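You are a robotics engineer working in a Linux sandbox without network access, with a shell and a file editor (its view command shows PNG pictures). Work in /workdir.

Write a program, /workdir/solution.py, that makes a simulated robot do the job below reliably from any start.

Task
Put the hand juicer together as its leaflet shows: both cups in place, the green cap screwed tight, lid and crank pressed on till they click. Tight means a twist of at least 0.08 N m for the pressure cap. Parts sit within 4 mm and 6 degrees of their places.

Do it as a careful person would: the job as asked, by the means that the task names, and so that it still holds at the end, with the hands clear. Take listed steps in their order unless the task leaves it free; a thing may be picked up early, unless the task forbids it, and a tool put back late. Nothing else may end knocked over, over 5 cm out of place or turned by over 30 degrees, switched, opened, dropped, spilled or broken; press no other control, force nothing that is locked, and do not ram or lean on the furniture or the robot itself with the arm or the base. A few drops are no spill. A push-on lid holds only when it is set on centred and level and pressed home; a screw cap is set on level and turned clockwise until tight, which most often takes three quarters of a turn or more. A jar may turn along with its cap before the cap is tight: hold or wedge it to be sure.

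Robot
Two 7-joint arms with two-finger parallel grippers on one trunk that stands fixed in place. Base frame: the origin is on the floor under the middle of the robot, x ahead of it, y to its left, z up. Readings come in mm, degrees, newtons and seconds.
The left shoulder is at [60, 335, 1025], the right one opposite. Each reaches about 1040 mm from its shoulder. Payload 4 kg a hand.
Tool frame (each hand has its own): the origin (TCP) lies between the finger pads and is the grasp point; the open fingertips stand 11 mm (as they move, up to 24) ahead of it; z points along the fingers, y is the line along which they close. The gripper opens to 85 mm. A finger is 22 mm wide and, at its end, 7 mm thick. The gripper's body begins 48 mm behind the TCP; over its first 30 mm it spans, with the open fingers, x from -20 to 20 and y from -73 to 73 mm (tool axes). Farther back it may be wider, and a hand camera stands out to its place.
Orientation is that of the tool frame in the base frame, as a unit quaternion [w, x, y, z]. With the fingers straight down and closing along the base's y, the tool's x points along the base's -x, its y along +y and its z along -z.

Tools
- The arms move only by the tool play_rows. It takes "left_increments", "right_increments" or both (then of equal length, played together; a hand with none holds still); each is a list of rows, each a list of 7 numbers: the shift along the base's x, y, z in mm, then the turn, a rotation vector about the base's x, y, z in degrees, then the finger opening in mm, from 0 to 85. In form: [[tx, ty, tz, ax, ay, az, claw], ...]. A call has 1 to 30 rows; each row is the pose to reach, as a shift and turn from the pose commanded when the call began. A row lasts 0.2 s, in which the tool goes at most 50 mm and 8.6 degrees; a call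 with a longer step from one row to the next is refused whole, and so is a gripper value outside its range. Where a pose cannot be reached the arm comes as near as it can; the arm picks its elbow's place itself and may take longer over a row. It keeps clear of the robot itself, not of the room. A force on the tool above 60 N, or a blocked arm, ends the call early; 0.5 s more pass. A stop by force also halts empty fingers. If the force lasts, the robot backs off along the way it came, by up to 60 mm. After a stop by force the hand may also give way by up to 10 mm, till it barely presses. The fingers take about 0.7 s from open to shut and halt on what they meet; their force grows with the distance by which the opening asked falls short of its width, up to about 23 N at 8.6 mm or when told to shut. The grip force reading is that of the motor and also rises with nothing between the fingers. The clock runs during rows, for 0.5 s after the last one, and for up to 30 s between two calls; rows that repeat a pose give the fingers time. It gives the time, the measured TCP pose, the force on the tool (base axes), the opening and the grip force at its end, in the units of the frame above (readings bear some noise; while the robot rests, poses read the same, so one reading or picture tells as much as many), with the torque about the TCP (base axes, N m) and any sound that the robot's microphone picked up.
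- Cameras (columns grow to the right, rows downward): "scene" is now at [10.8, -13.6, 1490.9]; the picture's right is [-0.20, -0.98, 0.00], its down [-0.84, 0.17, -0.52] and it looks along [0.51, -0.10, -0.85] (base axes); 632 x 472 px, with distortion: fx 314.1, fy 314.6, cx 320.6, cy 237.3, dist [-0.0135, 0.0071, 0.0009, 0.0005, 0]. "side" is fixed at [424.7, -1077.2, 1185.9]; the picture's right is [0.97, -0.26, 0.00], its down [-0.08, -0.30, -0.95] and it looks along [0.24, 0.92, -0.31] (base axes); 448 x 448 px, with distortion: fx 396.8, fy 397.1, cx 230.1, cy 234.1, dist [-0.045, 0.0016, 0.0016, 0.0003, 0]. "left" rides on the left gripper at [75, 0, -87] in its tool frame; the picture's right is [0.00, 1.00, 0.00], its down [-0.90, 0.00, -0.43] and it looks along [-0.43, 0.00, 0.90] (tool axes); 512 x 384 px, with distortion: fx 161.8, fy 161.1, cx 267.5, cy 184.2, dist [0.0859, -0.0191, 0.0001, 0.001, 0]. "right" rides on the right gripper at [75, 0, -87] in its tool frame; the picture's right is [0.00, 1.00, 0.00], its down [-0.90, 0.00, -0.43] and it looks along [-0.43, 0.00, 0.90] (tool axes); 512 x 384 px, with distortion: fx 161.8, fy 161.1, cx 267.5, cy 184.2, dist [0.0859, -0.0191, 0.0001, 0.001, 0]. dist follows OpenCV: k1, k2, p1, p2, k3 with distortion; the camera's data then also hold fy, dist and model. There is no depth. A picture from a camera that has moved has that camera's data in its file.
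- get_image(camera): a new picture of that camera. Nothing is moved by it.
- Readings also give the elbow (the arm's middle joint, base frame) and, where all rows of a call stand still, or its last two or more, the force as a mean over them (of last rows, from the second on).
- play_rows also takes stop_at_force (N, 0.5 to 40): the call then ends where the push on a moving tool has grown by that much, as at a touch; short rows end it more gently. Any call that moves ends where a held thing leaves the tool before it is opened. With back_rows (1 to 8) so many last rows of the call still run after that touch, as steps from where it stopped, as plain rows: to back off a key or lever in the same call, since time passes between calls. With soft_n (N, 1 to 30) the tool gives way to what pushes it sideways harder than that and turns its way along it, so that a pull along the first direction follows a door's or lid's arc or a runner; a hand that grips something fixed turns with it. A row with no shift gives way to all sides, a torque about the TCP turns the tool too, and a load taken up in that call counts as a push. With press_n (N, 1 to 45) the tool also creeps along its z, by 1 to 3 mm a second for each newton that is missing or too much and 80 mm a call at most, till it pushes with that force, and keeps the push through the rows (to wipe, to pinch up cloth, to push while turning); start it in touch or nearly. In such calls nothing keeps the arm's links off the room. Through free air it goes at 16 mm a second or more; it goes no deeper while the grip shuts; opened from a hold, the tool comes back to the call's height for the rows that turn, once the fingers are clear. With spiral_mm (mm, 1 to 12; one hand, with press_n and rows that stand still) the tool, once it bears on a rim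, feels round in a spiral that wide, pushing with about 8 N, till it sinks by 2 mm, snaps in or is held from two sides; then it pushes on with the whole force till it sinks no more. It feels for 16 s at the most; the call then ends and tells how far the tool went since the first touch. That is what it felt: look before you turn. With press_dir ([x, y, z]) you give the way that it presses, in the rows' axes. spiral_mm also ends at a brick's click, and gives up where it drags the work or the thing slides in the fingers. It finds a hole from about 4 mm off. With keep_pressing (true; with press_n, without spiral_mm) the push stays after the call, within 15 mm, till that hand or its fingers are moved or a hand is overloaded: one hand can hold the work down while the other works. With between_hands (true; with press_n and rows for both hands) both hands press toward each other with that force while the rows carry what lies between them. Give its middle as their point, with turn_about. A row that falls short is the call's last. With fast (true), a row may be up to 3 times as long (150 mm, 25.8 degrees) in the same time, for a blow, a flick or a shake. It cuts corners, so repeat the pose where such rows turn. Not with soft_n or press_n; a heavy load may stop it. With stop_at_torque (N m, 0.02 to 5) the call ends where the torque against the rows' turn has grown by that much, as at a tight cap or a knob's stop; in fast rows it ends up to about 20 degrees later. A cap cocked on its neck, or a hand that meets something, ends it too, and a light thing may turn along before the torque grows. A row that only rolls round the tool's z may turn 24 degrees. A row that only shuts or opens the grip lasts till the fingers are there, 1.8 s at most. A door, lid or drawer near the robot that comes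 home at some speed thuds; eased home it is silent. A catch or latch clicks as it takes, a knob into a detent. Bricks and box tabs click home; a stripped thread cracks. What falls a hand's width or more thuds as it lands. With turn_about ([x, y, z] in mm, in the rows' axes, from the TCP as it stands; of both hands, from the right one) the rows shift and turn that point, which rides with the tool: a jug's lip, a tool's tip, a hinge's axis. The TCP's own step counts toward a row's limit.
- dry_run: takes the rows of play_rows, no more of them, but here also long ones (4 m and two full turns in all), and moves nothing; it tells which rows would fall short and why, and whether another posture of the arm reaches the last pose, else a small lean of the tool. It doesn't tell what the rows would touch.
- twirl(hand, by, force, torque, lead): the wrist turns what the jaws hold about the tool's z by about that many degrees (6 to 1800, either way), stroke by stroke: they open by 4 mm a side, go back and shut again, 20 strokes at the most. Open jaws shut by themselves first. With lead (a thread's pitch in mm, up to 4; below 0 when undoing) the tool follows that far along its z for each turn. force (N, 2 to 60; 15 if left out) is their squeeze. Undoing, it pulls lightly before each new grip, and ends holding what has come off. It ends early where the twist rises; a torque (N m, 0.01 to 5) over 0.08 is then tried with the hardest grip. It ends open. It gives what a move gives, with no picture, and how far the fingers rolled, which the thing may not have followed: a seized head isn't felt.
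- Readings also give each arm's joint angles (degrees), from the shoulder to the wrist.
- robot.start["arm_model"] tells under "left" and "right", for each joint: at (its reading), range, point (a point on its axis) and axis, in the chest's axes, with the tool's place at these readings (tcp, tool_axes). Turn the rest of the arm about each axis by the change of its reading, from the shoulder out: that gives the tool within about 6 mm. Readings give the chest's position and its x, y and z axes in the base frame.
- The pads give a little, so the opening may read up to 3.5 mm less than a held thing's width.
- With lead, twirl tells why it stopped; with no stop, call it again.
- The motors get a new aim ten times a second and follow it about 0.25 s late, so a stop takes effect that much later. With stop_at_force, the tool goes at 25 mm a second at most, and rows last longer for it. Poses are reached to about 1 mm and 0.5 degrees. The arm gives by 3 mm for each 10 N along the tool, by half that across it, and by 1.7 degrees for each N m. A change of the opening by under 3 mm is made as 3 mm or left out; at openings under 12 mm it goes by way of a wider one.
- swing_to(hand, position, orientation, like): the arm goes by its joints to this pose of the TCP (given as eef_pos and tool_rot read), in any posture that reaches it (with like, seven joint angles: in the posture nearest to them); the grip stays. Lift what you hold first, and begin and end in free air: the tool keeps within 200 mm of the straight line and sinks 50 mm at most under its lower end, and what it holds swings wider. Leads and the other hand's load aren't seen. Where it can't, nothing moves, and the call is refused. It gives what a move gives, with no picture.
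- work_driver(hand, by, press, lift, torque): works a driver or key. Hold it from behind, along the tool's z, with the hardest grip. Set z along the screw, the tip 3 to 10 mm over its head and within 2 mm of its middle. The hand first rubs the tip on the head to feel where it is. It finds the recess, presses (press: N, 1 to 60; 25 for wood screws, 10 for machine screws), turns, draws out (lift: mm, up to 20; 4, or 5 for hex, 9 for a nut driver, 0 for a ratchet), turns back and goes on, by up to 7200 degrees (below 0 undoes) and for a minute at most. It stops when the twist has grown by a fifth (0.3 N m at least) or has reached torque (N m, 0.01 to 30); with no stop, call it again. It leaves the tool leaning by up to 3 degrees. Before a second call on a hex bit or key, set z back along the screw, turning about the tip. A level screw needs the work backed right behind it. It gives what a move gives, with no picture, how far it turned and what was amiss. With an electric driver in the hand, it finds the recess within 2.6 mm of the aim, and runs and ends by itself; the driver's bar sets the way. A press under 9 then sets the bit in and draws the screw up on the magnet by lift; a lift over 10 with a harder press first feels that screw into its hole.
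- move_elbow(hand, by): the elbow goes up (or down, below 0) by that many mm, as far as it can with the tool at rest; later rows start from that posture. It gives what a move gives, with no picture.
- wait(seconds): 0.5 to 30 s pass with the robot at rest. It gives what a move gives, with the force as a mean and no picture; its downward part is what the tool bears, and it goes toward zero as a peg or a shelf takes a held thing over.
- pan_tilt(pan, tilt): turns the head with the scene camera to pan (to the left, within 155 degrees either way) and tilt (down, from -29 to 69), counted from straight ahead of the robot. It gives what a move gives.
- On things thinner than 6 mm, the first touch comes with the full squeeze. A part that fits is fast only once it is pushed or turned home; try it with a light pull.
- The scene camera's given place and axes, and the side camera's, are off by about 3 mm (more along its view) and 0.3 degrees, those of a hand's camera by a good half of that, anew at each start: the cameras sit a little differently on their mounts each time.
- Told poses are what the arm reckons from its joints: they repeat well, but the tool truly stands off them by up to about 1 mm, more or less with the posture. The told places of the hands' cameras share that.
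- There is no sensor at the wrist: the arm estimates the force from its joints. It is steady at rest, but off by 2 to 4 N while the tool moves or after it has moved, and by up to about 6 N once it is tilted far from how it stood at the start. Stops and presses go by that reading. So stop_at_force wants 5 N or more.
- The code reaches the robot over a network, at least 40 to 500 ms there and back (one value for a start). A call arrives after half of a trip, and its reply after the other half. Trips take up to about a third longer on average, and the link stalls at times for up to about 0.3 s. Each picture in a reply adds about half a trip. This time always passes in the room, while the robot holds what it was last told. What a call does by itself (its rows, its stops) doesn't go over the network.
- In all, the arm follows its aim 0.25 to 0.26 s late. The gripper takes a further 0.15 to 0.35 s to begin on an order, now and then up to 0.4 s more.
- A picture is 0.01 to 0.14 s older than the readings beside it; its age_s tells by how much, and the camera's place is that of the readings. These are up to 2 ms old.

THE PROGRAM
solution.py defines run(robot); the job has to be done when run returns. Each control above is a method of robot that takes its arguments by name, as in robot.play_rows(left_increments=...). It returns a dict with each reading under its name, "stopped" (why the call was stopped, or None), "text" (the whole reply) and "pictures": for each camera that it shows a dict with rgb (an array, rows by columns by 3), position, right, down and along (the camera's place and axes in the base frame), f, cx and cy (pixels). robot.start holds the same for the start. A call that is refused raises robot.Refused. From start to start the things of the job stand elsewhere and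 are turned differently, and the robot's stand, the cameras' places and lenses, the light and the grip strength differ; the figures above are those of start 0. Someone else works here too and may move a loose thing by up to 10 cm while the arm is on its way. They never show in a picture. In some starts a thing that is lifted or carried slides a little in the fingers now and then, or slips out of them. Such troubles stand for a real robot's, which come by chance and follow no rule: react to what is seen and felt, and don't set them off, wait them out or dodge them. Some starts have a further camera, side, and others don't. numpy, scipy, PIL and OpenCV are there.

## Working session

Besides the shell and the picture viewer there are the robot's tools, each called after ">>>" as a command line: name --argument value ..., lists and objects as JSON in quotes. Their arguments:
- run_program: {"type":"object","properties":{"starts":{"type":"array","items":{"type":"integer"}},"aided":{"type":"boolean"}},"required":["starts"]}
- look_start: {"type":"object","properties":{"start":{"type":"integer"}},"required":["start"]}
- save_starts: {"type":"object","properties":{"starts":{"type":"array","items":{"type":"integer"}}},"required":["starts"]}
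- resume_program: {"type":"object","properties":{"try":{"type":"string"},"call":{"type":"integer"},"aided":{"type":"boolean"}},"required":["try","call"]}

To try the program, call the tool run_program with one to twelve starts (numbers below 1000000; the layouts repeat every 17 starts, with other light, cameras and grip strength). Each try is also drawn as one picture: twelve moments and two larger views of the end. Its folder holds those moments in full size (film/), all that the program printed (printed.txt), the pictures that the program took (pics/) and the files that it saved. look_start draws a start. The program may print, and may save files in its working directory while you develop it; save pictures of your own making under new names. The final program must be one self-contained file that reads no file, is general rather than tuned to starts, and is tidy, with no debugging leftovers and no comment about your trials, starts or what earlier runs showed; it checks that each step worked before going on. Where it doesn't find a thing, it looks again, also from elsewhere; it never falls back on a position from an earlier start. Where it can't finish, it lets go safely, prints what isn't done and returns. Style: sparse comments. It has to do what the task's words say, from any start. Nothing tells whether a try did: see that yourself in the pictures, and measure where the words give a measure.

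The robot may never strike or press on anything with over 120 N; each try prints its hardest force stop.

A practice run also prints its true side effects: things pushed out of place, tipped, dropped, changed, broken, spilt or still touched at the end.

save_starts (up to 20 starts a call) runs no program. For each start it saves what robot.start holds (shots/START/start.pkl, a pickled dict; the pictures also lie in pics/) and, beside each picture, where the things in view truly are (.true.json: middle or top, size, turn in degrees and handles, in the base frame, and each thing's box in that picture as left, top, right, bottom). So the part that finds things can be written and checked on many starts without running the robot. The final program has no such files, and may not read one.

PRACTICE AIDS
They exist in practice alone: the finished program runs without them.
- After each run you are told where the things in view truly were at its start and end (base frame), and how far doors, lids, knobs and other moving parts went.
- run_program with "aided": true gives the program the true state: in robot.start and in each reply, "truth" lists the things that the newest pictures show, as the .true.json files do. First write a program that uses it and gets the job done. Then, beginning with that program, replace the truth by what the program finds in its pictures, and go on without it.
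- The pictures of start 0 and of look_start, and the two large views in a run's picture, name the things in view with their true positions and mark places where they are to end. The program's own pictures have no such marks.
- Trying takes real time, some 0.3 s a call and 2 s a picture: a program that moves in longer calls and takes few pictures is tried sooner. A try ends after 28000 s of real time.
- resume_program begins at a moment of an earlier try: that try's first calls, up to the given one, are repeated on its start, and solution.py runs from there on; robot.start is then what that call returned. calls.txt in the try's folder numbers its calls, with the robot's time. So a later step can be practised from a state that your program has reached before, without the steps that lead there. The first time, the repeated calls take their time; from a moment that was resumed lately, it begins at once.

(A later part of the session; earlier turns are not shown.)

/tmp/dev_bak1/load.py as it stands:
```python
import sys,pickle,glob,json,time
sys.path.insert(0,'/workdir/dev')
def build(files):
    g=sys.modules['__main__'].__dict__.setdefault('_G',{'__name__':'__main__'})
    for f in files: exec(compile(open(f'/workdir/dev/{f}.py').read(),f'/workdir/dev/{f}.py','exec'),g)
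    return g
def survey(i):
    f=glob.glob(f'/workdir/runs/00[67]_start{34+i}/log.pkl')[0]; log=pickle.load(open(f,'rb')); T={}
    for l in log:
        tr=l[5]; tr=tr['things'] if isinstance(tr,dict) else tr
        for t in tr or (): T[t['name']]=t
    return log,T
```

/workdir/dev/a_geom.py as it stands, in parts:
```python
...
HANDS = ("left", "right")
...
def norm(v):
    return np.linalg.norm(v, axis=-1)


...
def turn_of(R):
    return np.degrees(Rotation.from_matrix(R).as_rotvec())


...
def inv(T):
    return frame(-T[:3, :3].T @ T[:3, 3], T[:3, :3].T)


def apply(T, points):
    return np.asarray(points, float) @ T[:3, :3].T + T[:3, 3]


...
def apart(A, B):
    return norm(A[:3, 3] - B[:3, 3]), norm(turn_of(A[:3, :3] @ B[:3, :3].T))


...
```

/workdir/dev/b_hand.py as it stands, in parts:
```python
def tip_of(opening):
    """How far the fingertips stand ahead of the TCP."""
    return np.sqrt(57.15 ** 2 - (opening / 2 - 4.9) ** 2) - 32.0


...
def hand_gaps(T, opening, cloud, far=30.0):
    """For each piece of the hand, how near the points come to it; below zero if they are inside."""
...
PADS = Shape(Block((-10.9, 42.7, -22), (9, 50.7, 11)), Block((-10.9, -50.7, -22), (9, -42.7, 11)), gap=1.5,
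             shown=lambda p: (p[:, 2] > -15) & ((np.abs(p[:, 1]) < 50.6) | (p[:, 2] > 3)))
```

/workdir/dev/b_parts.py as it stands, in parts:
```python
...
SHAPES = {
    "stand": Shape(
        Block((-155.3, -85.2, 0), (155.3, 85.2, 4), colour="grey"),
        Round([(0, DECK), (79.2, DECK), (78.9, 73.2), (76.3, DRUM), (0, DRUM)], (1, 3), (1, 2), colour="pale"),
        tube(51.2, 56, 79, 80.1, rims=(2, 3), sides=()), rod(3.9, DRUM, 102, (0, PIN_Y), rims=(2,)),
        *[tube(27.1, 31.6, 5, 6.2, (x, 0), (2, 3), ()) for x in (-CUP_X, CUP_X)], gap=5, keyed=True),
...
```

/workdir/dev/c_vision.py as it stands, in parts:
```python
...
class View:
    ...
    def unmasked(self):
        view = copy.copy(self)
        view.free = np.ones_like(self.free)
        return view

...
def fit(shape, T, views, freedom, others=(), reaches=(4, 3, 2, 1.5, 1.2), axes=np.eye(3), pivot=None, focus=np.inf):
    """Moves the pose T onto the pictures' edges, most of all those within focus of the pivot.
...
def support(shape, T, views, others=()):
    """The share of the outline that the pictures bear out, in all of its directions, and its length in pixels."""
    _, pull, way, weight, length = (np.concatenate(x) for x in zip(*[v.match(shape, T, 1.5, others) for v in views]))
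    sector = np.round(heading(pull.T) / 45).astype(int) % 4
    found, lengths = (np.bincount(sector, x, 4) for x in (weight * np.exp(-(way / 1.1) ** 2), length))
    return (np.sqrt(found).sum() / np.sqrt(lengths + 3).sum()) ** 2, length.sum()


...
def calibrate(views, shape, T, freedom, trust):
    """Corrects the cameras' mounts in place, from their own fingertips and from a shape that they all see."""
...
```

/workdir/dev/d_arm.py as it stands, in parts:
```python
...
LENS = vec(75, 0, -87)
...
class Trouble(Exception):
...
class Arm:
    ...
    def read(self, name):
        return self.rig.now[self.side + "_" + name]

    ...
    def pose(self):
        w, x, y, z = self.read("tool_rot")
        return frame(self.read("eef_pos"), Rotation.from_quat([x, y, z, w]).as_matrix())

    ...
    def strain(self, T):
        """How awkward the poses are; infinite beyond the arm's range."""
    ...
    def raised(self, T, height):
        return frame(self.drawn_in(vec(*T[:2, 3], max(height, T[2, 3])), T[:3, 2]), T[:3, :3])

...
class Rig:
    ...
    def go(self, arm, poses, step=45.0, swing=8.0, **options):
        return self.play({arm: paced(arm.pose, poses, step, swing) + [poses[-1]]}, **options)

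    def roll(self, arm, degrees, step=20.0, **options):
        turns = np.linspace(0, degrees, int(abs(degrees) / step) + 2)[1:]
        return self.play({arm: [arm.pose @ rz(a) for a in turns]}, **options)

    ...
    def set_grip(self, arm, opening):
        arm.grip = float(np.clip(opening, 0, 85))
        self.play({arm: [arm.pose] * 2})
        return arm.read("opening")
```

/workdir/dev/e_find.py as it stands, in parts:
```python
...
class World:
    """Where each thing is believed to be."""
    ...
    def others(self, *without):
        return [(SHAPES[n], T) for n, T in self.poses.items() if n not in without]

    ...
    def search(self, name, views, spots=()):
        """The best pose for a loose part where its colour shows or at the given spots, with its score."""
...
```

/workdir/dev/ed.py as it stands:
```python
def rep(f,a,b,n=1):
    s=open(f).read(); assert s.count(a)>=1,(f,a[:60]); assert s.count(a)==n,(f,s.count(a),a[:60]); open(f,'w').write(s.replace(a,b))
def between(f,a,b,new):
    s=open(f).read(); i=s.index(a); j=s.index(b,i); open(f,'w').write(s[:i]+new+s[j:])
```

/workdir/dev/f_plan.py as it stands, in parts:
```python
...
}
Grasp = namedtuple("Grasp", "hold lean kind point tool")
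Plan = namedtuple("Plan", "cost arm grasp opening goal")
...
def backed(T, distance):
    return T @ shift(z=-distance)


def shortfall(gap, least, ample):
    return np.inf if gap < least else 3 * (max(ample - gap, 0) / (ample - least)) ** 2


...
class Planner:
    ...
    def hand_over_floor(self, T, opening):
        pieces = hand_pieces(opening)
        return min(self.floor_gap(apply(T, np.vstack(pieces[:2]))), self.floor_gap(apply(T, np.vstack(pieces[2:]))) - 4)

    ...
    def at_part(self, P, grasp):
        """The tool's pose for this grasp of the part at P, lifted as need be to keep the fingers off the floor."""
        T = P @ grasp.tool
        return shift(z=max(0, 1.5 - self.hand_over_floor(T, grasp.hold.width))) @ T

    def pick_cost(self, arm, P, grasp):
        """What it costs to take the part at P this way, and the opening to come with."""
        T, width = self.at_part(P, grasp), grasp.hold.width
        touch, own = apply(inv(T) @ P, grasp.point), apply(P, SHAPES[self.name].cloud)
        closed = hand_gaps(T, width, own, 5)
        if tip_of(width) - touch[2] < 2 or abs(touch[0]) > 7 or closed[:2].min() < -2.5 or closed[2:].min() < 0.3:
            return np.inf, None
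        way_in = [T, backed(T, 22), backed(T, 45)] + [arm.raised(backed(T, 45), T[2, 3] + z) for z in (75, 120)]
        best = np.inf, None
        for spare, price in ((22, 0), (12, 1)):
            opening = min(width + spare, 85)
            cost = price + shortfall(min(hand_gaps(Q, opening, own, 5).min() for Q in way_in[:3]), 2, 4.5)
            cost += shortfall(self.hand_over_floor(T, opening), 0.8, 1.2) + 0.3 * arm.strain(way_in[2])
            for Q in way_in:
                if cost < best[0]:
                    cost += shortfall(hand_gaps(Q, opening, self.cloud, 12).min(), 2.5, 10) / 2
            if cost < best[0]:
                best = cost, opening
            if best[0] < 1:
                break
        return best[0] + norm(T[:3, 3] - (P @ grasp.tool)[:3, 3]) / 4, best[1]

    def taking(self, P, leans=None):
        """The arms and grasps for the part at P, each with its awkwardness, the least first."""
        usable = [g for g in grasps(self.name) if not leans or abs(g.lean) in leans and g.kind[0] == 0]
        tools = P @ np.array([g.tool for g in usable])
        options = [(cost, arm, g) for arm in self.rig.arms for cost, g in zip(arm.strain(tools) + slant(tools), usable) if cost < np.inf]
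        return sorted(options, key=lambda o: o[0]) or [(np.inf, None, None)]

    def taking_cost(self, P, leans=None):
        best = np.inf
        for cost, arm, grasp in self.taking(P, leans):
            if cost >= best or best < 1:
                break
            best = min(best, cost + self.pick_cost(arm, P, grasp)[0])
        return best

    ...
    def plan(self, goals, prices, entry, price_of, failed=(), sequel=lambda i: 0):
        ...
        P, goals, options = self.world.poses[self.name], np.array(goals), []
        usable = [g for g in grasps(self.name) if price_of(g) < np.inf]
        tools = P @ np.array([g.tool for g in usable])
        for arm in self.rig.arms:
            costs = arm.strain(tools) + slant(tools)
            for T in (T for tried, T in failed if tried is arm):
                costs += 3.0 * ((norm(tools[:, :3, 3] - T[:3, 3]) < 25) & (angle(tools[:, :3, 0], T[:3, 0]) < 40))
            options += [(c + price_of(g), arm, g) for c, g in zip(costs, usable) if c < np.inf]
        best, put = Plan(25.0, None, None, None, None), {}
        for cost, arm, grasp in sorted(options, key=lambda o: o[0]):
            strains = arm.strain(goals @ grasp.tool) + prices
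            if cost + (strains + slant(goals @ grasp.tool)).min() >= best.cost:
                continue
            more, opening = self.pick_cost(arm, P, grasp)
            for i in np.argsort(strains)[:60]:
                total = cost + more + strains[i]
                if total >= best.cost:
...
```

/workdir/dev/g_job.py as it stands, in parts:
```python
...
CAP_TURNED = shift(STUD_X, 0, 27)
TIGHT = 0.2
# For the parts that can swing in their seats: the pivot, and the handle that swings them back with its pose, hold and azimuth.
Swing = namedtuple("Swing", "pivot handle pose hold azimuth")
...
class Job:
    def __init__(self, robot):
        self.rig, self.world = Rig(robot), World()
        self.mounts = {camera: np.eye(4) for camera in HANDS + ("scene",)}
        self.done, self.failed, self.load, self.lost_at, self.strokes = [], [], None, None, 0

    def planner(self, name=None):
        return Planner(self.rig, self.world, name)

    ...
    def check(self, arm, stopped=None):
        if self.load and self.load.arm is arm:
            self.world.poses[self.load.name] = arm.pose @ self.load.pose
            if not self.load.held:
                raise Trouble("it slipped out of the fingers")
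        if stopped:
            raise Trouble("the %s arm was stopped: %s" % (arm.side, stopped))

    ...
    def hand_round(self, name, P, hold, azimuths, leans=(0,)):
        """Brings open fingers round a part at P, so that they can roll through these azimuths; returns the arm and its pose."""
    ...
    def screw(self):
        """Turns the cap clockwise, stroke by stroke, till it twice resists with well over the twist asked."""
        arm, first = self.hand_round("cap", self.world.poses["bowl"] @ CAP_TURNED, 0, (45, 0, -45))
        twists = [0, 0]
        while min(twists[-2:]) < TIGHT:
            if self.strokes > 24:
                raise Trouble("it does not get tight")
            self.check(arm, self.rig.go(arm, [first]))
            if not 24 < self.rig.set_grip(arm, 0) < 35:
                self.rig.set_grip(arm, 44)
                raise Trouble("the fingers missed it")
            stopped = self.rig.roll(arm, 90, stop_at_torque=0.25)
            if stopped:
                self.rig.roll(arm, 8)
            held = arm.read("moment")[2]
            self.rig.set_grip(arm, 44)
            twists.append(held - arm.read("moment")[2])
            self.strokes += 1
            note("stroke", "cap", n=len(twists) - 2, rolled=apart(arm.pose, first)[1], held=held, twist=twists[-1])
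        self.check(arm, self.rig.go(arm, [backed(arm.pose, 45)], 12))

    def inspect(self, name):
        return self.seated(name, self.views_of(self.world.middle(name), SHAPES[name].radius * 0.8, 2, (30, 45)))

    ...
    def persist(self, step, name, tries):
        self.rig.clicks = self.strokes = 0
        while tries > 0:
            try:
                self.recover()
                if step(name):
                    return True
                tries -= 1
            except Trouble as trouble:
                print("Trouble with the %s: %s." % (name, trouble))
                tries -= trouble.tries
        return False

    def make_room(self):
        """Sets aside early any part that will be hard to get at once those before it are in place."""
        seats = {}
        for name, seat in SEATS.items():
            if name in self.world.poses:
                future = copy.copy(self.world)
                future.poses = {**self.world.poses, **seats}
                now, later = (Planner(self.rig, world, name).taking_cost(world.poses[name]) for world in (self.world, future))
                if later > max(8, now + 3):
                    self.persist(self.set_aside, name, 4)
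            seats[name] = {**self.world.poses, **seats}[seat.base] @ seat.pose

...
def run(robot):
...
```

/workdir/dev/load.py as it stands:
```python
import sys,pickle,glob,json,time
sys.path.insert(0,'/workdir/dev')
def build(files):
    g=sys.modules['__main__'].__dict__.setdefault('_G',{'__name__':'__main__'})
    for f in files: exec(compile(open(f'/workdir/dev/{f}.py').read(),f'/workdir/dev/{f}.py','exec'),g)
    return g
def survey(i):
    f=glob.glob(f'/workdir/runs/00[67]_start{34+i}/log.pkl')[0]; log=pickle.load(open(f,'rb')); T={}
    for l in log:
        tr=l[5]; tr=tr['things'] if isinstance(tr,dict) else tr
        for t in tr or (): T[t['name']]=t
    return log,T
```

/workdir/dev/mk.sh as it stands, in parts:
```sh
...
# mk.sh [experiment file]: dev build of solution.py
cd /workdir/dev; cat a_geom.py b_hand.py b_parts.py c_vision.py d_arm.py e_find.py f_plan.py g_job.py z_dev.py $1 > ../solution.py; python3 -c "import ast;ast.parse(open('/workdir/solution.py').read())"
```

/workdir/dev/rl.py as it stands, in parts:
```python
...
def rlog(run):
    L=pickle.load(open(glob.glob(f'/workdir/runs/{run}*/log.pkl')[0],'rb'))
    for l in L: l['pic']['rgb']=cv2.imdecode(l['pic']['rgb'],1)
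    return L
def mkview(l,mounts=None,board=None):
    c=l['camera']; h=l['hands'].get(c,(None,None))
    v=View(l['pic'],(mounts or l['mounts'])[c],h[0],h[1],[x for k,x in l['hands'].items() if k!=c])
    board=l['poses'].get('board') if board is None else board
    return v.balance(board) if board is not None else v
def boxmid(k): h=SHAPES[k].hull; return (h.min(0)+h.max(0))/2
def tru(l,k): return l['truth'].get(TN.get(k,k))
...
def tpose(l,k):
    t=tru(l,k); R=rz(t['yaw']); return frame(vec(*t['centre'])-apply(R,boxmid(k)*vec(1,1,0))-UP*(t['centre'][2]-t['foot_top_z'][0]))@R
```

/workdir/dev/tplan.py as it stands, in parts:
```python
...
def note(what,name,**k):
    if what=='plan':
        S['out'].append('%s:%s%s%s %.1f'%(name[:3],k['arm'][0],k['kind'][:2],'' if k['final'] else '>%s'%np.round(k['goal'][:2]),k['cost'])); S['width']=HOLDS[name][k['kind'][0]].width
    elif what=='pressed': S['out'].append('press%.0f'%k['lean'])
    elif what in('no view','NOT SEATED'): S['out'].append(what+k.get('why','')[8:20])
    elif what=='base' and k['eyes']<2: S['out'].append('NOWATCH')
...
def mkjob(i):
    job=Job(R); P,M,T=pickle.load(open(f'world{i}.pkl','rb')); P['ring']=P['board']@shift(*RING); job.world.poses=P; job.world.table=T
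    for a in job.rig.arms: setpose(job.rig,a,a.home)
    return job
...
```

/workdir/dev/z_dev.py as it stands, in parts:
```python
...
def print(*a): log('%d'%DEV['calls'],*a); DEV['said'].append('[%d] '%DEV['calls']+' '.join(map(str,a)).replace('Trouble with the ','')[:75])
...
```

```bash
cd /workdir/dev; cat > why.py <<'E'
from tplan import *
import collections
np.set_printoptions(precision=1,suppress=True,linewidth=200)
def why(p,P,top=8):
    rows=[]
    for c,arm,g in p.taking(P):
        T,width=p.at_part(P,g),g.hold.width
        touch,own=apply(inv(T)@P,g.point),apply(P,SHAPES[p.name].cloud); closed=hand_gaps(T,width,own,5)
        way=[T,backed(T,22),backed(T,45)]+[arm.raised(backed(T,45),T[2,3]+z) for z in(75,120)]; o=min(width+12,85)
        m=dict(depth=tip_of(width)-touch[2]-2,side=7-abs(touch[0]),pad=closed[:2].min()+2.5,links=closed[2:].min()-.3,own=min(hand_gaps(Q,o,own,5).min() for Q in way[:3])-2,floor=p.hand_over_floor(T,o)-.8,strain=9 if arm.strain(way[2])<np.inf else -1)
        if min(m.values())<-4: continue
        m.update({'w%d'%k:hand_gaps(Q,o,p.cloud,12).min()-2.5 for k,Q in enumerate(way)})
        rows.append((min(m.values()),c,arm.side,g.kind,{k:round(float(v),1) for k,v in m.items() if v<.3},T[:3,2]))
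    for r in sorted(rows,key=lambda r:-r[0])[:top]: print('%.1f c%.1f'%r[:2],*r[2:])
E
cat > t.py <<'E'
from why import *
L=rlog('031_start117'); job=mkjob(15); W=job.world; P0=W.poses['crank']; W.poses=L[-1]['poses']; P=W.poses['crank']; print(tru(L[-1],'crank'),apply(P,boxmid('crank')),apply(P0,boxmid('crank')))
why(job.planner('crank'),P); print(); why(job.planner('crank'),P0,4); print()
job=mkjob(0); why(job.planner('strainer'),job.world.poses['strainer'])
E
python3 t.py
```

```text
{'name': 'crank', 'centre': [677.0, 3.0, 765.0], 'size': [27.0, 93.0, 42.0], 'yaw': 146.0, 'tilt': 86, 'foot_top_z': [746.0, 783.0], 'call': 588} [675.8   4.4 762.4] [677.8   3.8 764.7]
-0.6 c0.0 right (0, 90, 0) {'floor': -0.6} [ 0.1  0.4 -0.9]
-0.9 c0.6 left (0, 110, 0) {'depth': -0.5, 'own': -0.9, 'floor': -0.8, 'w0': -0.1} [ 0.4  0.5 -0.8]
-1.8 c0.1 left (1, 90, 0) {'depth': -1.8, 'pad': -0.0, 'floor': -0.5} [ 0.2 -0.3 -0.9]
-2.0 c0.1 left (1, 70, 0) {'depth': -2.0, 'pad': -0.5, 'floor': -0.5} [-0.2 -0.4 -0.9]
-2.1 c0.0 right (0, 90, 0) {'depth': -0.9, 'pad': -1.2, 'own': -0.6, 'floor': -2.1} [ 0.   0.6 -0.8]
-2.3 c0.1 right (1, 90, 0) {'depth': -2.3, 'pad': -0.1, 'own': 0.2, 'floor': -0.8} [ 0.1  0.4 -0.9]
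-2.4 c0.0 left (1, 90, 0) {'w0': -0.9, 'w1': -0.9, 'w2': -2.4} [ 0.2 -0.1 -1. ]
-2.4 c0.3 right (1, 90, 0) {'w0': -0.9, 'w1': -0.9, 'w2': -2.4} [ 0.2 -0.1 -1. ]

1.8 c0.0 left (1, 90, 0) {} [ 0.1 -0.1 -1. ]
0.5 c0.2 right (1, 90, 0) {} [ 0.   0.2 -1. ]
-0.3 c0.0 left (1, 90, 0) {'floor': -0.3} [ 0.1 -0.3 -0.9]
-1.0 c0.7 left (1, 90, 0) {'strain': -1.0} [ 0.   0.2 -1. ]

-0.3 c0.8 right (2, 68, 0) {'own': -0.3} [ 0.3  0.  -1. ]
-0.3 c0.6 right (2, 68, 180) {'own': -0.3} [ 0.3  0.  -1. ]
-0.3 c0.6 right (2, 68, 0) {'own': -0.3} [ 0.3 -0.2 -0.9]
-0.3 c0.7 right (2, 68, 180) {'own': -0.3} [ 0.3  0.3 -0.9]
-1.1 c0.3 right (1, -90, 0) {'depth': -1.1, 'side': -0.4, 'pad': 0.3, 'own': -0.1, 'floor': 0.2} [ 0.5 -0.5 -0.7]
-1.1 c0.3 right (1, 90, 0) {'depth': -1.1, 'side': -0.4, 'pad': 0.3, 'own': -0.1, 'floor': 0.2} [ 0.5 -0.5 -0.7]
-1.5 c2.0 right (1, 90, 0) {'depth': -1.5, 'side': -1.1, 'pad': -0.4, 'own': -0.8, 'floor': -0.1} [ 0.6  0.5 -0.7]
-1.9 c0.0 right (1, 70, 0) {'depth': -1.9, 'own': 0.1} [ 0.2 -0.5 -0.9]
```

```bash
cd /workdir/dev; cat > t.py <<'E'
from ed import *
rep('f_plan.py','''def shortfall(gap, least, ample):
    return np.inf if gap < least else 3 * (max(ample - gap, 0) / (ample - least)) ** 2
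''','''def overdraft(margin):
    """The price of going below a margin, which is done by 2 mm at most and only for want of another way."""
    return 0.0 if margin >= 0 else 5 - 6 * margin if margin > -2 else np.inf


def shortfall(gap, least, ample):
    return 3 * np.clip((ample - gap) / (ample - least), 0, 1) ** 2 + overdraft(gap - least)
''')
between('f_plan.py','    def pick_cost(','    def taking(','''    def pick_cost(self, arm, P, grasp, limit):
        """What it costs to take the part at P this way, if less than the limit, and the opening to come with."""
        T, width = self.at_part(P, grasp), grasp.hold.width
        touch, own = apply(inv(T) @ P, grasp.point), apply(P, SHAPES[self.name].cloud)
        closed = hand_gaps(T, width, own, 5)
        margins = tip_of(width) - touch[2] - 2, 7 - abs(touch[0]), closed[:2].min() + 2.5, closed[2:].min() - 0.3
        base = sum(map(overdraft, margins)) + norm(T[:3, 3] - (P @ grasp.tool)[:3, 3]) / 4
        way_in = [T, backed(T, 22), backed(T, 45)] + [arm.raised(backed(T, 45), T[2, 3] + z) for z in (75, 120)]
        best = np.inf, None
        for spare, price in ((22, 0), (12, 1)):
            opening, cost = min(width + spare, 85), base + price
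            if cost < limit:
                cost += shortfall(min(hand_gaps(Q, opening, own, 5).min() for Q in way_in[:3]), 2, 4.5)
                cost += shortfall(self.hand_over_floor(T, opening), 0.8, 1.2) + 0.3 * arm.strain(way_in[2])
            for Q in way_in:
                if cost < limit:
                    cost += shortfall(hand_gaps(Q, opening, self.cloud, 12).min(), 2.5, 10) / 2
            if cost < limit:
                best = limit, _ = cost, opening
        return best

''')
rep('f_plan.py','''        best = np.inf
        for cost, arm, grasp in self.taking(P, leans):
            if cost >= best or best < 1:
                break
            best = min(best, cost + self.pick_cost(arm, P, grasp)[0])
''','''        best = DEAREST
        for cost, arm, grasp in self.taking(P, leans):
            if cost >= best or best < 1:
                break
            best = min(best, cost + self.pick_cost(arm, P, grasp, best - cost)[0])
''')
rep('f_plan.py','self.pick_cost(arm, P, grasp)\n','self.pick_cost(arm, P, grasp, best.cost - cost - strains.min())\n')
rep('f_plan.py','Plan(25.0,','Plan(DEAREST,')
rep('f_plan.py','Grasp = namedtuple','DEAREST = 40.0\nGrasp = namedtuple')
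rep('g_job.py','later > max(8, now + 3)','later > max(6, now + 3)')
between('g_job.py','''        """Turns the cap clockwise''','    def inspect(','''        """Turns the cap clockwise, stroke by stroke, till it keeps resisting with well over the twist asked."""
        arm, first = self.hand_round("cap", self.world.poses["bowl"] @ CAP_TURNED, 0, (45, 0, -45))
        while sum(self.strokes[-5:]) < 4 and len(self.strokes) < 28:
            self.check(arm, self.rig.go(arm, [first]))
            if not 24 < self.rig.set_grip(arm, 0) < 35:
                self.rig.set_grip(arm, 44)
                raise Trouble("the fingers missed it")
            stopped = self.rig.roll(arm, 90, stop_at_torque=0.25)
            if stopped:
                self.rig.roll(arm, 8)
            held = arm.read("moment")[2]
            self.rig.set_grip(arm, 44)
            self.strokes.append(bool(stopped) or held - arm.read("moment")[2] > 0.12)
            note("stroke", "cap", n=len(self.strokes), rolled=apart(arm.pose, first)[1], held=held, twist=held - arm.read("moment")[2])
        self.check(arm, self.rig.go(arm, [backed(arm.pose, 45)], 12))
        if sum(self.strokes[-5:]) < 4:
            print("The cap was not felt to get tight.")

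''')
rep('g_job.py','TIGHT = 0.2\n','')
rep('g_job.py','= [], [], None, None, 0','= [], [], None, None, []')
rep('g_job.py','self.rig.clicks = self.strokes = 0','self.rig.clicks, self.strokes = 0, []')
E
python3 t.py; time python3 tplan.py | cut -c1-420
```

```text
0: pul:l(0, 0) 0.0, jui:r(0, 0) 0.0, bow:l(0, 12) 2.1, cap:l(0, 16) 1.8, sea:r(0, 0) 0.0, str:r(2, 68)>[ 724. -348.] 18.2, str:r(0, 0) 1.2, aug:r(0, 8) 0.8, lid:r(0, 12) 1.4, press0, pus:r(0, 8) 1.9, cra:r(0, 45)>[ 681. -395.] 7.2, cra:r(0, 8) 1.0, press8 | 517s sim, 26s cpu
1: pul:l(0, 0) 0.0, jui:r(0, 8) 0.8, bow:l(0, 12) 1.7, cap:l(0, 16) 1.9, sea:l(0, 8) 2.3, str:r(1, 90)>[ 724. -346.] 11.9, str:r(0, 45)>[ 724. -313.] 3.5, str:r(0, 0) 1.2, aug:r(0, 8) 1.1, lid:r(0, -20) 3.1, press8, pus:r(0, 12) 2.4, cra:l(1, -62)>[586. 202.] 5.9, cra:l(0, 16) 2.9, press8 | 552s sim, 23s cpu
2: pul:r(0, 0) 0.4, jui:r(0, 0) 0.0, bow:l(0, 8) 1.4, cap:l(0, 8) 0.8, sea:r(0, 0) 0.5, str:r(0, 0) 1.2, aug:r(0, 0) 0.6, lid:r(0, 8) 1.0, press0, pus:r(0, 8) 4.9, cra:l(1, 90)>[469. 218.] 10.5, cra:l(1, 55)>[474. 214.] 3.4, cra:r(0, 8) 2.0, press0 | 531s sim, 27s cpu
3: pul:l(0, -12) 1.3, jui:r(0, 110)>[ 573. -376.] 8.5, jui:r(0, -24) 8.6, bow:l(0, 0) 0.1, cap:l(0, 90)>[469. 228.] 7.4, cap:l(0, -24) 6.2, sea:r(0, 0) 0.0, str:r(1, 70)>[ 556. -315.] 9.4, str:r(0, 16) 7.8, aug:r(0, 0) 0.0, lid:r(0, 0) 0.0, press0, pus:r(0, 0) 0.9, cra:r(1, 70)>[ 607. -284.] 10.4, cra:r(0, 0) 0.2, press0 | 573s sim, 28s cpu
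4: pul:l(0, 0) 0.2, jui:r(0, 0) 0.3, bow:l(0, 0) 0.0, cap:l(0, 0) 0.0, sea:l(0, 0) 0.0, str:r(2, 62)>[ 584. -136.] 6.3, str:r(0, 0) 1.6, aug:l(0, 0) 0.7, lid:r(0, -12) 2.3, press0, pus:l(0, 0) 0.8, cra:l(1, -55)>[440. 366.] 5.2, cra:l(0, 0) 0.7, press0 | 560s sim, 21s cpu
5: pul:l(0, 0) 0.0, jui:r(0, 0) 0.0, bow:l(0, 8) 1.2, cap:l(0, 0) 0.0, sea:r(0, 0) 0.4, str:r(0, 0) 1.2, aug:r(0, 8) 0.9, lid:r(0, 12) 1.8, press8, pus:r(0, 12) 2.3, cra:l(1, -90)>[556. 199.] 11.0, cra:l(1, 45)>[488. 220.] 2.1, cra:l(0, -20) 2.8, press8 | 540s sim, 23s cpu
6: pul:l(0, 0) 0.0, jui:r(0, 0) 0.0, bow:l(0, 0) 0.0, cap:l(0, 0) 0.0, sea:r(0, 24) 11.2, str:r(0, 0) 1.6, aug:l(0, 0) 0.1, lid:r(0, 8) 2.4, press0, pus:r(0, 8) 2.6, cra:r(0, -20) 9.2, press0 | 507s sim, 17s cpu
7: pul:l(0, 0) 0.0, jui:r(0, 0) 0.3, bow:l(0, 8) 1.6, cap:r(0, 0) 0.0, sea:r(0, 0) 0.0, str:r(0, 0) 1.2, aug:r(0, 0) 0.0, lid:r(0, 0) 0.0, press0, pus:r(0, 0) 0.8, cra:l(1, -125)>[457. 118.] 10.2, cra:l(1, -45)>[441. 183.] 2.1, cra:r(0, 0) 1.2, press0 | 538s sim, 21s cpu
8: pul:l(0, 0) 0.2, jui:r(0, -110)>[ 526. -173.] 9.3, jui:r(0, -24) 5.0, bow:l(0, 0) 0.0, cap:l(0, 0) 0.0, sea:l(0, 0) 0.2, str:r(0, 0) 1.2, aug:r(0, 8) 1.0, lid:r(0, 8) 2.2, press0, pus:l(0, 0) 1.0, cra:r(0, 45)>[ 638. -257.] 5.8, cra:r(0, 0) 1.1, press0 | 564s sim, 16s cpu
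9: pul:l(0, 0) 0.1, jui:r(0, 0) 0.0, bow:l(0, 0) 0.5, cap:l(0, 0) 0.1, sea:r(0, 0) 0.4, str:r(0, 0) 1.2, aug:r(0, 0) 0.1, lid:r(0, 8) 1.4, press0, pus:r(0, 8) 1.8, cra:r(0, 0) 0.2, press0 | 473s sim, 13s cpu
10: pul:l(0, 0) 0.3, jui:r(0, 0) 0.1, bow:l(0, 0) 0.1, cap:l(0, 0) 0.1, sea:r(0, -8) 1.8, str:r(0, 0) 1.2, aug:r(0, 0) 0.1, lid:r(0, 8) 0.8, press0, pus:r(0, 0) 1.0, cra:l(1, -110)>[496. 249.] 10.8, cra:l(1, 35)>[429. 270.] 2.0, cra:l(0, -8) 1.1, press0 | 555s sim, 21s cpu
11: pul:l(0, 0) 0.7, jui:r(0, 0) 0.0, bow:l(0, 0) 0.1, cap:l(0, 0) 0.2, sea:r(0, 0) 0.5, str:l(1, 70)>[461. 245.] 8.3, str:l(0, 8) 4.1, aug:r(0, 0) 0.0, lid:r(0, 0) 0.0, press0, pus:r(0, 0) 1.0, cra:l(1, -45)>[443. 282.] 3.8, cra:l(0, 0) 0.7, press0 | 545s sim, 18s cpu
12: cap:r(1, 16)>[521.  41.] 7.0, pul:l(0, 0) 0.0, jui:r(0, 0) 0.0, bow:l(0, 8) 1.1, cap:l(0, 0) 0.1, sea:l(0, 8) 1.4, str:r(0, 8) 3.1, aug:r(0, 16) 1.8, lid:r(0, 20) 2.9, press16, pus:l(0, 20) 3.5, cra:r(1, 62)>[ 793. -294.] 7.7, cra:r(0, 16) 1.8, press16 | 535s sim, 31s cpu
13: pul:r(0, 12) 2.1, jui:l(0, 8) 2.2, bow:l(0, 8) 1.0, cap:r(0, 8) 2.0, sea:l(0, 8) 1.5, str:r(0, 0) 1.6, aug:r(0, 12) 1.5, lid:r(0, 8) 1.0, press8, pus:l(0, 8) 2.1, cra:r(0, 35)>[493. -25.] 4.0, cra:r(0, 12) 2.0, press16 | 519s sim, 17s cpu
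14: pul:l(0, 110)>[683. 324.] 8.5, pul:l(0, 45)>[663. 291.] 2.1, pul:l(0, 0) 0.0, jui:r(0, 0) 0.0, bow:l(0, 0) 0.0, cap:l(0, -70)>[461. 232.] 8.8, cap:l(0, -24) 6.2, sea:r(0, 0) 0.4, str:r(0, 0) 1.2, aug:r(0, 8) 1.3, lid:r(0, 16) 2.7, press0, pus:l(0, 8) 1.9, cra:r(1, 62)>[ 688. -250.] 7.7, cra:r(0, 8) 1.2, press8 | 608s sim, 27s cpu
15: pul:l(0, 0) 0.0, jui:r(0, 0) 0.0, bow:l(0, 0) 0.0, cap:l(0, -8) 0.8, sea:l(0, 0) 0.0, str:r(0, 0) 1.2, aug:r(0, 0) 0.2, lid:r(0, -8) 1.9, press0, pus:l(0, 0) 1.2, cra:l(1, 90)>[448. 320.] 11.1, cra:l(1, -62)>[447. 360.] 4.8, cra:l(0, 0) 0.6, press0 | 544s sim, 22s cpu
16: pul:l(0, 0) 0.1, jui:r(0, 0) 0.0, bow:l(0, 0) 0.0, cap:l(0, 0) 0.0, sea:l(0, 0) 0.1, str:r(0, 8) 3.9, aug:l(0, 0) 0.5, lid:r(0, 24) 4.6, press0, pus:l(0, 8) 3.5, cra:l(1, -45)>[453. 381.] 3.3, cra:l(0, 0) 0.6, press0 | 526s sim, 16s cpu
real	3m9.943s
user	5m57.908s
sys	0m0.834s
```

```bash
cd /workdir; grep -hE "of [0-9]+:|out of reach|elbow|no view|NOT SEATED|true\?" runs/031*/notes.txt | grep -v "move_elbow" | cut -c1-200 | sed -E 's/ \(1 is at the shoulder\)//; s/hand would fall short//; s/another posture.*//; s/err\[.*//' | awk '!/true\?/ || !/yaw=-?[01]\./' | head -70; grep -h track runs/031*/notes.txt | sed -E 's/.*share=([0-9.]+) length=([0-9]+).*/\1 \2/' | sort -n | head -8
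```

```text
   [124] of 25: right : row 19, 20, 21, 22, 23, 24, 25 (row 19: joint 6, 7 at its end; short by 3.0 mm and 46.0 degrees; 
124 195s out of reach right: joints=[7.1 40.5 14.3 90.5 -12.1 50.5 -63.5] to=[493.5 -131.0 833.6] z=[-0.00 -0.00 -1.00] 
112 203s NOT SEATED pulp cup: share=0.49 off=[-4.4 1.2 -0.40] tilt=2.66 yaw=0.00 
583 974s true? crank: yaw=-3.48 aside=0.00 
597 989s true? crank: yaw=-2.28 aside=0.00 
   [76] of 20: left : row 14, 15, 16, 17, 18, 19, 20 (row 14: the arm would meet the robot's body; short by 2.0 mm and 14.0 degrees; 
76 135s out of reach left: joints=[-58.5 22.8 -52.8 90.6 18.4 76.0 3.5] to=[489.1 -43.5 873.7] z=[0.85 -0.02 -0.53] 
   [77] of 20: left : row 14, 15, 16, 17, 18, 19, 20 (row 14: the arm would meet the robot's body; short by 2.0 mm and 14.0 degrees; 
77 135s no view : why=the left arm cannot get there 
233 390s true? bowl: yaw=-2.29 aside=2.12 
91 177s NOT SEATED juice cup: share=0.53 off=[1.0 2.0 -0.36] tilt=1.70 yaw=-0.00 
281 477s true? bowl: yaw=-2.79 aside=1.97 
   [514] of 26: left : row 24, 25, 26 (row 24: joint 6, 7 at its end; short by 3.0 mm and 23.0 degrees; 
514 831s out of reach left: joints=[0.80 32.5 11.9 115.1 -11.7 33.3 -11.6] to=[612.1 114.6 1036.1] z=[-0.01 -0.01 -1.00] 
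   [520] of 24: right : row 21 (row 21: joint 6 at its end; short by 18.0 mm and 251.0 degrees; 
520 844s out of reach right: joints=[-60.5 23.3 -55.6 91.1 19.6 75.7 2.2] to=[598.7 -10.8 1093.4] z=[0.27 0.96 0.08] 
   [521] of 24: right : row 21 (row 21: joint 6 at its end; short by 18.0 mm and 251.0 degrees; 
521 844s no view : why=the right arm cannot get there 
0.29 1280
0.32 1158
0.33 1180
0.33 1366
0.34 1186
0.34 961
0.35 1476
0.35 576
```

```bash
cd /workdir; cat > dev/anom.py <<'E'
import sys,re,glob
for f in sorted(glob.glob('/workdir/runs/%s*/notes.txt'%sys.argv[1])):
    print('==',f.split('/')[3]); lim=float(sys.argv[2]) if len(sys.argv)>2 else 3
    for l in open(f):
        m=re.search(r'err\[(\S+) (\S+) (\S+)\]',l); e=sum(float(x)**2 for x in m.groups())**.5 if m else 0
        if ('Trouble' in l or 'NOT S' in l or 'wide' in l or 'again' in l or 'stopped' in l and 'held thing' not in l or 'Traceback' in l or 'thud' in l or 'The ' in l
            or e>lim and '(old)' not in l and re.search('located|pregrasp |base |seated',l)) : print(l.rstrip()[:150])
E
python3 dev/anom.py 031 | grep -v "does not get\|no way to take" | head -70
```

```text
== 031_start104
283 Trouble with the strainer: the fingers missed it.
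334 536s pregrasp again auger: score=0.44 by=3.84 err[0.3 0.7 -0.1] tilt 0:0
537 846s seated crank: share=0.56 off=[1.1 0.30 1.6] tilt=4.69 yaw=0.30 err[1.8 0.7 2.4] tilt 0:6 yaw -0.1
== 031_start105
93 154s pregrasp again juice cup: score=0.39 by=2.08 err[-0.2 0.2 -0.1] tilt 87:88
164 Trouble with the bowl: it slipped out of the fingers.
177 269s wide bowl: score=0.62 at=[496.7 275.9 752.3]
== 031_start107
131 245s pregrasp again cap: score=0.59 by=3.88 err[0.5 -0.2 -0.0] tilt 0:0
== 031_start109
29 69s located pulp cup: score=0.31 by=112.60 err[306.0 -741.9 -4.4] tilt 62:0
37 84s located pulp cup: score=0.08 by=0.00 err[306.0 -741.9 -4.4] tilt 62:0
50 97s wide pulp cup: score=0.11 at=[786.2 -731.8 767.5] err[306.0 -741.9 -4.4] tilt 62:0
56 115s located pulp cup: score=0.11 by=0.00 err[333.5 -814.8 -11.9] tilt 82:0
81 149s wide pulp cup: score=0.38 at=[419.0 83.8 751.9] err[333.5 -814.8 -11.9] tilt 82:0
91 167s pregrasp again pulp cup: score=0.23 by=2.96 err[0.4 1.0 -0.4] tilt 0:0
112 203s NOT SEATED pulp cup: share=0.49 off=[-4.4 1.2 -0.40] tilt=2.66 yaw=0.00 err[0.4 3.7 -0.7] tilt 3:0
145 250s base stand: eyes=2 err[-2.2 2.1 -1.2] tilt 0:0 yaw 0.3
196 333s located cap: score=0.49 by=2.76 err[-0.7 2.8 -1.8] tilt 2:0
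202 350s pregrasp cap: score=0.25 err[-0.7 2.8 -1.8] tilt 2:0
202 350s pregrasp again cap: score=0.49 by=4.28 err[-0.7 2.8 -1.8] tilt 2:0
323 557s located seal: score=0.51 by=4.06 err[-1.2 1.1 -2.7] tilt 7:0
328 564s pregrasp seal: score=0.58 err[-1.2 1.1 -2.7] tilt 7:0
350 604s seated seal: share=0.67 off=[-1.6 0.78 0.11] tilt=0.86 yaw=0.00 err[-0.4 3.3 0.4] tilt 0:0
384 653s seated strainer: share=0.54 off=[0.68 -0.79 -0.83] tilt=0.86 yaw=-0.00 err[-3.3 0.8 -0.1] tilt 0:0
403 678s pregrasp again auger: score=0.37 by=0.26 err[-2.0 1.1 -0.1] tilt 0:0
433 725s located lid: score=0.60 by=2.78 err[-1.5 3.0 -2.4] tilt 0:0 yaw -0.0
437 731s pregrasp lid: score=0.54 err[-1.5 3.0 -2.4] tilt 0:0 yaw -0.0
477 797s pregrasp again pusher: score=0.42 by=3.47 err[1.9 0.3 -1.3] tilt 1:0
562 938s pregrasp again crank: score=0.62 by=3.01 err[-0.2 1.5 0.5] tilt 0:0 yaw 0.1
627 1025s seated bowl: share=0.60 off=[-1.6 -0.11 0.26] tilt=0.52 yaw=-1.20 err[-0.5 4.0 -0.1] tilt 0:0 yaw 0.1
== 031_start112
330 537s pregrasp again auger: score=0.34 by=1.99 err[-0.1 -0.3 -1.9] tilt 2:0
== 031_start113
69 127s pregrasp again juice cup: score=0.67 by=1.82 err[0.6 0.7 -0.6] tilt 0:0
136 227s pregrasp again cap: score=0.59 by=2.40 err[-0.1 1.7 0.1] tilt 1:0
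340 559s pregrasp again auger: score=0.49 by=4.42 err[0.5 0.1 -1.8] tilt 1:0
439 697s located crank: score=0.53 by=2.30 err[-1.4 2.1 -2.6] tilt 81:80
444 706s pregrasp crank: score=0.41 err[-1.4 2.1 -2.6] tilt 81:80
465 738s located crank: score=0.63 by=5.55 err[-1.2 1.3 -2.5] tilt 1:0 yaw -0.5
469 742s pregrasp crank: score=0.43 err[-1.2 1.3 -2.5] tilt 1:0 yaw -0.5
== 031_start117
71 141s pregrasp again juice cup: score=0.68 by=1.40 err[0.7 0.9 -0.2] tilt 0:0
91 177s NOT SEATED juice cup: share=0.53 off=[1.0 2.0 -0.36] tilt=1.70 yaw=-0.00 err[1.0 1.1 -0.5] tilt 2:0
369 616s located auger: score=0.46 by=3.47 err[-1.1 1.4 -2.6] tilt 0:0
374 623s pregrasp auger: score=0.26 err[-1.1 1.4 -2.6] tilt 0:0
374 623s pregrasp again auger: score=0.39 by=5.02 err[-1.1 1.4 -2.6] tilt 0:0
374 Trouble with the auger: it is no longer where it was.
387 638s pregrasp again auger: score=0.41 by=2.39 err[0.2 -0.1 0.3] tilt 2:0
   [425] heard: thud
425 Trouble with the lid: it slipped out of the fingers.
438 708s wide lid: score=0.59 at=[505.8 -244.6 751.4]
493 807s pregrasp again pusher: score=0.46 by=3.60 err[0.3 0.2 -1.2] tilt 1:0
522 854s located crank: score=0.55 by=2.57 err[-1.3 1.2 -2.7] tilt 82:86
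528 865s located crank: score=0.54 by=0.18 err[-1.3 1.3 -2.6] tilt 82:86
534 875s located crank: score=0.55 by=0.32 err[-1.2 1.4 -2.4] tilt 82:86
546 897s located crank: score=0.53 by=0.21 err[-1.4 1.3 -2.4] tilt 82:86
582 963s located crank: score=0.54 by=0.31 err[-1.2 1.4 -2.6] tilt 82:86
== 031_start118
139 242s pregrasp again cap: score=0.53 by=3.05 err[-0.2 1.0 -0.1] tilt 0:0
403 661s pregrasp again lid: score=0.26 by=1.05 err[0.3 -0.7 -1.4] tilt 10:10 yaw 0.5
```

```bash
cd /workdir/dev; cat > t.py <<'E'
from rl import *
np.set_printoptions(precision=2,suppress=True,linewidth=200)
def mm(m): return np.r_[m[:3,3],turn_of(m[:3,:3])]
def one(run):
    L=rlog(run); used=L[-1]['mounts']; M=copy.deepcopy(used); out=run+'\n'
    first=[l for l in L if 'board' in l['poses']][0]
    sel=[l for l in L if l['camera']!='scene' and 'board' in l['poses'] and tru(l,'bowl')['centre'][2]<800 and norm(tpose(l,'stand')[:3,3]-mkview(l).eye)<480]
    V=[mkview(l,M) for l in L[1:13]]+[mkview(l,M) for l in sel]
    T=first['poses']['stand']; Tt=tpose(first,'stand')
    out+=' stand err used %s  n=%s\n'%((T-Tt)[:3,3],[sum(l['camera']==c for l in sel) for c in HANDS])
    for _ in range(2): T=calibrate(V,SHAPES['stand'],T,(3,3,.5,0,0,1),.1)
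    out+=' stand err new %s\n'%((T-Tt)[:3,3])
    for c in HANDS: out+=' %s used %s new %s\n'%(c,mm(used[c]),mm(M[c]))
    return out
from multiprocessing import Pool
for r in Pool(2).imap(one,['031_start%d'%s for s in(109,113,117,104,112,118)]): print(r,end='',flush=True)
E
python3 t.py
```

```text
031_start109
 stand err used [-1.53  1.19 -0.2 ]  n=[16, 12]
 stand err new [-0.95  1.33 -0.08]
 left used [-0.01  0.08  2.12 -0.23 -0.14  0.01] new [ 0.04  0.1   1.92 -0.14 -0.15  0.02]
 right used [ 1.18  1.05 -0.79  0.33 -0.    0.14] new [ 1.45  1.51 -1.04  0.52 -0.12  0.19]
031_start113
 stand err used [-0.39  0.84  0.13]  n=[10, 8]
 stand err new [-0.62  1.2  -0.57]
 left used [ 1.27 -0.95 -3.6   0.15  0.21  0.13] new [ 1.5  -1.03 -3.61  0.09  0.05  0.11]
 right used [ 0.41 -1.77  1.73  0.07  0.13  0.02] new [ 0.15 -1.52  1.7   0.07  0.2  -0.01]
031_start117
 stand err used [-0.03 -0.28  0.11]  n=[8, 12]
 stand err new [-0.51  0.33 -0.47]
 left used [ 2.87 -0.25 -0.79  0.06  0.16 -0.06] new [ 3.18 -0.45 -0.84 -0.07 -0.01 -0.08]
 right used [-0.51 -1.28  0.95 -0.02 -0.03 -0.02] new [-0.64 -0.45  1.28  0.07 -0.04 -0.05]
031_start104
 stand err used [ 0.15  0.48 -0.01]  n=[6, 11]
 stand err new [0.88 0.55 0.48]
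 left used [-0.34  0.5   1.28 -0.19  0.14 -0.17] new [-0.06  0.7   0.71 -0.03  0.09 -0.19]
 right used [ 1.09  1.31 -1.29 -0.04 -0.05  0.06] new [ 1.15  1.5  -1.44  0.13 -0.09  0.08]
031_start112
 stand err used [ 0.14  0.15 -0.2 ]  n=[10, 8]
 stand err new [-0.09 -0.09 -0.73]
 left used [-0.87 -0.54 -1.43  0.05  0.14 -0.01] new [-0.7  -0.57 -1.53 -0.01  0.08  0.01]
 right used [-1.96  0.39 -1.33 -0.12  0.15 -0.26] new [-2.21  0.4  -1.27 -0.12  0.3  -0.3 ]
031_start118
 stand err used [-0.31 -0.36  0.17]  n=[10, 8]
 stand err new [-0.28 -0.71 -0.23]
 left used [ 0.41 -1.85 -3.   -0.13 -0.07  0.06] new [ 0.44 -1.64 -3.05 -0.08 -0.08  0.09]
 right used [-0.7  -0.73 -1.    0.09 -0.03  0.07] new [-0.93 -0.51 -0.99  0.13  0.08  0.11]
```

```bash
cd /workdir/dev; cat > t.py <<'E'
from rl import *
np.set_printoptions(precision=1,suppress=True,linewidth=200)
for run,calls in(('031_start117',(360,375)),('031_start117',(515,523)),('031_start109',(425,438)),('031_start113',(458,470))):
  L=rlog(run)
  for l in L:
    if calls[0]<=l['call']<=calls[1] and l['camera']!='scene':
        v=mkview(l); W=World(); W.poses=l['poses']; T=tpose(l,'stand'); H=l['hands'][l['camera']][0]
        F=fit(SHAPES['stand'],T,[v],(3,3,3,0,0,0),W.others('stand')); s=support(SHAPES['stand'],F,[v],W.others('stand'))
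        B=fit(PADS,H,[v.unmasked()],(2,2,2,0,0,0)) if l['hands'][l['camera']][1]>84 else H
        print(run[-3:],l['call'],l['camera'],'stand shift',(F-T)[:3,3],'%.2f %d'%s,'dist %.0f'%norm(v.eye-T[:3,3]),'along',v.pose[:3,2],'lens-vs-hand',apply(inv(H),v.told[:3,3])-LENS,'pads',(inv(H)@B)[:3,3],'age',l['pic'].get('age_s'))
E
python3 t.py
```

```text
117 360 left stand shift [-0.5 -0.2  0.2] 0.56 640 dist 361 along [-0.6 -0.3 -0.7] lens-vs-hand [-0.4 -0.6 -0.1] pads [-0.  -0.   0.1] age 0.05
117 366 right stand shift [-0.7  1.3  0.3] 0.65 653 dist 331 along [ 0.3 -0.3 -0.9] lens-vs-hand [ 1.  -0.   0.2] pads [ 1.7  0.5 -0.3] age 0.032
117 369 right stand shift [ 0.2 -0.   1.2] 0.68 396 dist 413 along [-0.3  0.1 -0.9] lens-vs-hand [-0.7 -0.6  0.6] pads [0.4 0.1 0.3] age 0.029
117 374 right stand shift [-0.2 -0.1 -1. ] 0.56 666 dist 391 along [-0.2  0.4 -0.9] lens-vs-hand [-0.9  0.3  0.1] pads [0. 0. 0.] age 0.033
117 519 left stand shift [-1.3 -0.4 -1. ] 0.69 302 dist 280 along [-0.1  0.4 -0.9] lens-vs-hand [-0.7 -0.1  0.2] pads [-0.7  0.8  1.5] age 0.054
117 522 left stand shift [-1.3  0.9 -0.9] 0.47 614 dist 207 along [ 0.3 -0.1 -0.9] lens-vs-hand [-0.2  0.6 -0.1] pads [-0.4  1.1  0.9] age 0.028
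109 430 right stand shift [ 0.1 -0.8  0.5] 0.36 224 dist 307 along [-0.3 -0.5 -0.9] lens-vs-hand [ 0.7 -0.5  0.4] pads [0.8 0.3 0.3] age 0.047
109 433 right stand shift [-2.1  3.1 -2.5] 0.51 720 dist 448 along [-0.4  0.4 -0.8] lens-vs-hand [-0.5 -0.7  0.7] pads [-0.2  0.1  0.7] age 0.054
109 437 right stand shift [-0.6 -0.1  0.3] 0.37 351 dist 244 along [-0.  -0.4 -0.9] lens-vs-hand [ 0.8 -0.2  0.2] pads [0. 0. 0.] age 0.027
113 462 right stand shift [ 0.2  2.4 -0.8] 0.49 115 dist 304 along [ 0.3 -0.2 -0.9] lens-vs-hand [ 0.5 -0.2  0. ] pads [1.  0.7 0.2] age 0.046
113 465 right stand shift [-0.9  1.2 -1.4] 0.50 551 dist 436 along [-0.4  0.4 -0.8] lens-vs-hand [-0.9 -0.6  0.2] pads [-0.5  0.1  0.1] age 0.04
113 469 right stand shift [ 0.6  0.4 -0.8] 0.39 369 dist 309 along [-0.4 -0.2 -0.9] lens-vs-hand [ 0.2 -0.8  0.2] pads [0. 0. 0.] age 0.028
```

```bash
cd /workdir/dev; cat > t.py <<'E'
from rl import *
np.set_printoptions(precision=2,suppress=True,linewidth=200)
tr=pickle.load(open('/workdir/runs/031_start117/trace.pkl','rb')); L={l['call']:l for l in rlog('031_start117')}
n=0
for i in range(1,len(tr)-3):
    for s in HANDS:
        P=[t[5][s][0] for t in tr[i-1:i+3]]
        if apart(P[0],P[1])[0]>20 and apart(P[1],P[3])[0]<4 and n<16 and tr[i][0]>100:
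            c=tr[i][0]; l=[L[k] for k in(c+1,c+2) if k in L and L[k]['camera']==s]
            ex=''
            if l:
                v=mkview(l[0]); ex='lens vs first %s vs later %s'%(apply(inv(P[1]),v.told[:3,3])-LENS,apply(inv(P[3]),v.told[:3,3])-LENS)
            print(c,s,'dt %.1f'%(tr[i+1][1]-tr[i][1]),(P[2]-P[1])[:3,3],'%.2f'%apart(P[2],P[1])[1],(P[3]-P[1])[:3,3],ex); n+=1
E
python3 t.py
```

```text
123 right dt 3.0 [ 0.2 -0.4  0. ] 0.16 [ 0.2 -0.4  0. ] lens vs first [-0.54  0.82  0.41] vs later [-0.74  0.51  0.78]
130 left dt 3.3 [-0.2 -0.3  0. ] 0.00 [-0.2 -0.2 -0.1] lens vs first [-0.39 -0.04  0.35] vs later [-0.38 -0.32  0.25]
133 right dt 2.0 [ 0.1  0.5 -0.1] 0.11 [ 0.3  0.9 -0.3] 
163 right dt 2.6 [ 0.3 -0.9  0.2] 0.20 [ 0.3 -0.8  0.3] lens vs first [-0.27  0.5  -0.07] vs later [-0.12 -0.2   0.9 ]
169 left dt 2.7 [-0.1  0.3 -0.6] 0.11 [ 0.   0.4 -0.5] lens vs first [-0.62 -0.02  0.62] vs later [-0.45  0.27 -0.02]
173 right dt 3.1 [ 0.8  0.5 -0.7] 0.34 [ 0.8  0.6 -0.5] 
179 left dt 1.1 [ 0.   0.1 -0.8] 0.47 [-0.1  0.  -0.7] 
273 left dt 3.6 [-0.2  0.1 -0.3] 0.23 [-0.2  0.2 -0.5] 
286 left dt 2.2 [0.5 0.3 0.6] 0.16 [0.5 0.4 0.7] 
317 right dt 2.6 [ 0.  -0.2  0.1] 0.20 [ 0.  -0.2  0.1] lens vs first [ 0.94 -0.15 -0.24] vs later [ 1.13 -0.36  0.06]
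325 left dt 7.1 [-0.1  0.1 -0.2] 0.00 [-0.1  0.1 -0.2] lens vs first [0.15 0.39 0.04] vs later [ 0.13  0.25 -0.16]
328 right dt 1.3 [ 0.   0.1 -0.4] 0.11 [ 0.   0.1 -0.3] 
330 left dt 3.0 [-0.5 -0.1 -0.1] 0.26 [-0.5 -0.1 -0.1] 
351 left dt 2.5 [-0.1  0.4  0.2] 0.00 [-0.1  0.4  0.2] lens vs first [-0.59 -0.87 -0.34] vs later [-0.42 -0.59 -0.02]
358 right dt 3.1 [ 0.  -0.1 -0.3] 0.16 [-0.2 -0.2 -0.1] lens vs first [0.84 0.12 0.6 ] vs later [0.93 0.18 0.59]
361 left dt 3.3 [-0.1  0.2  0.1] 0.00 [-0.1  0.2  0.1] 
```

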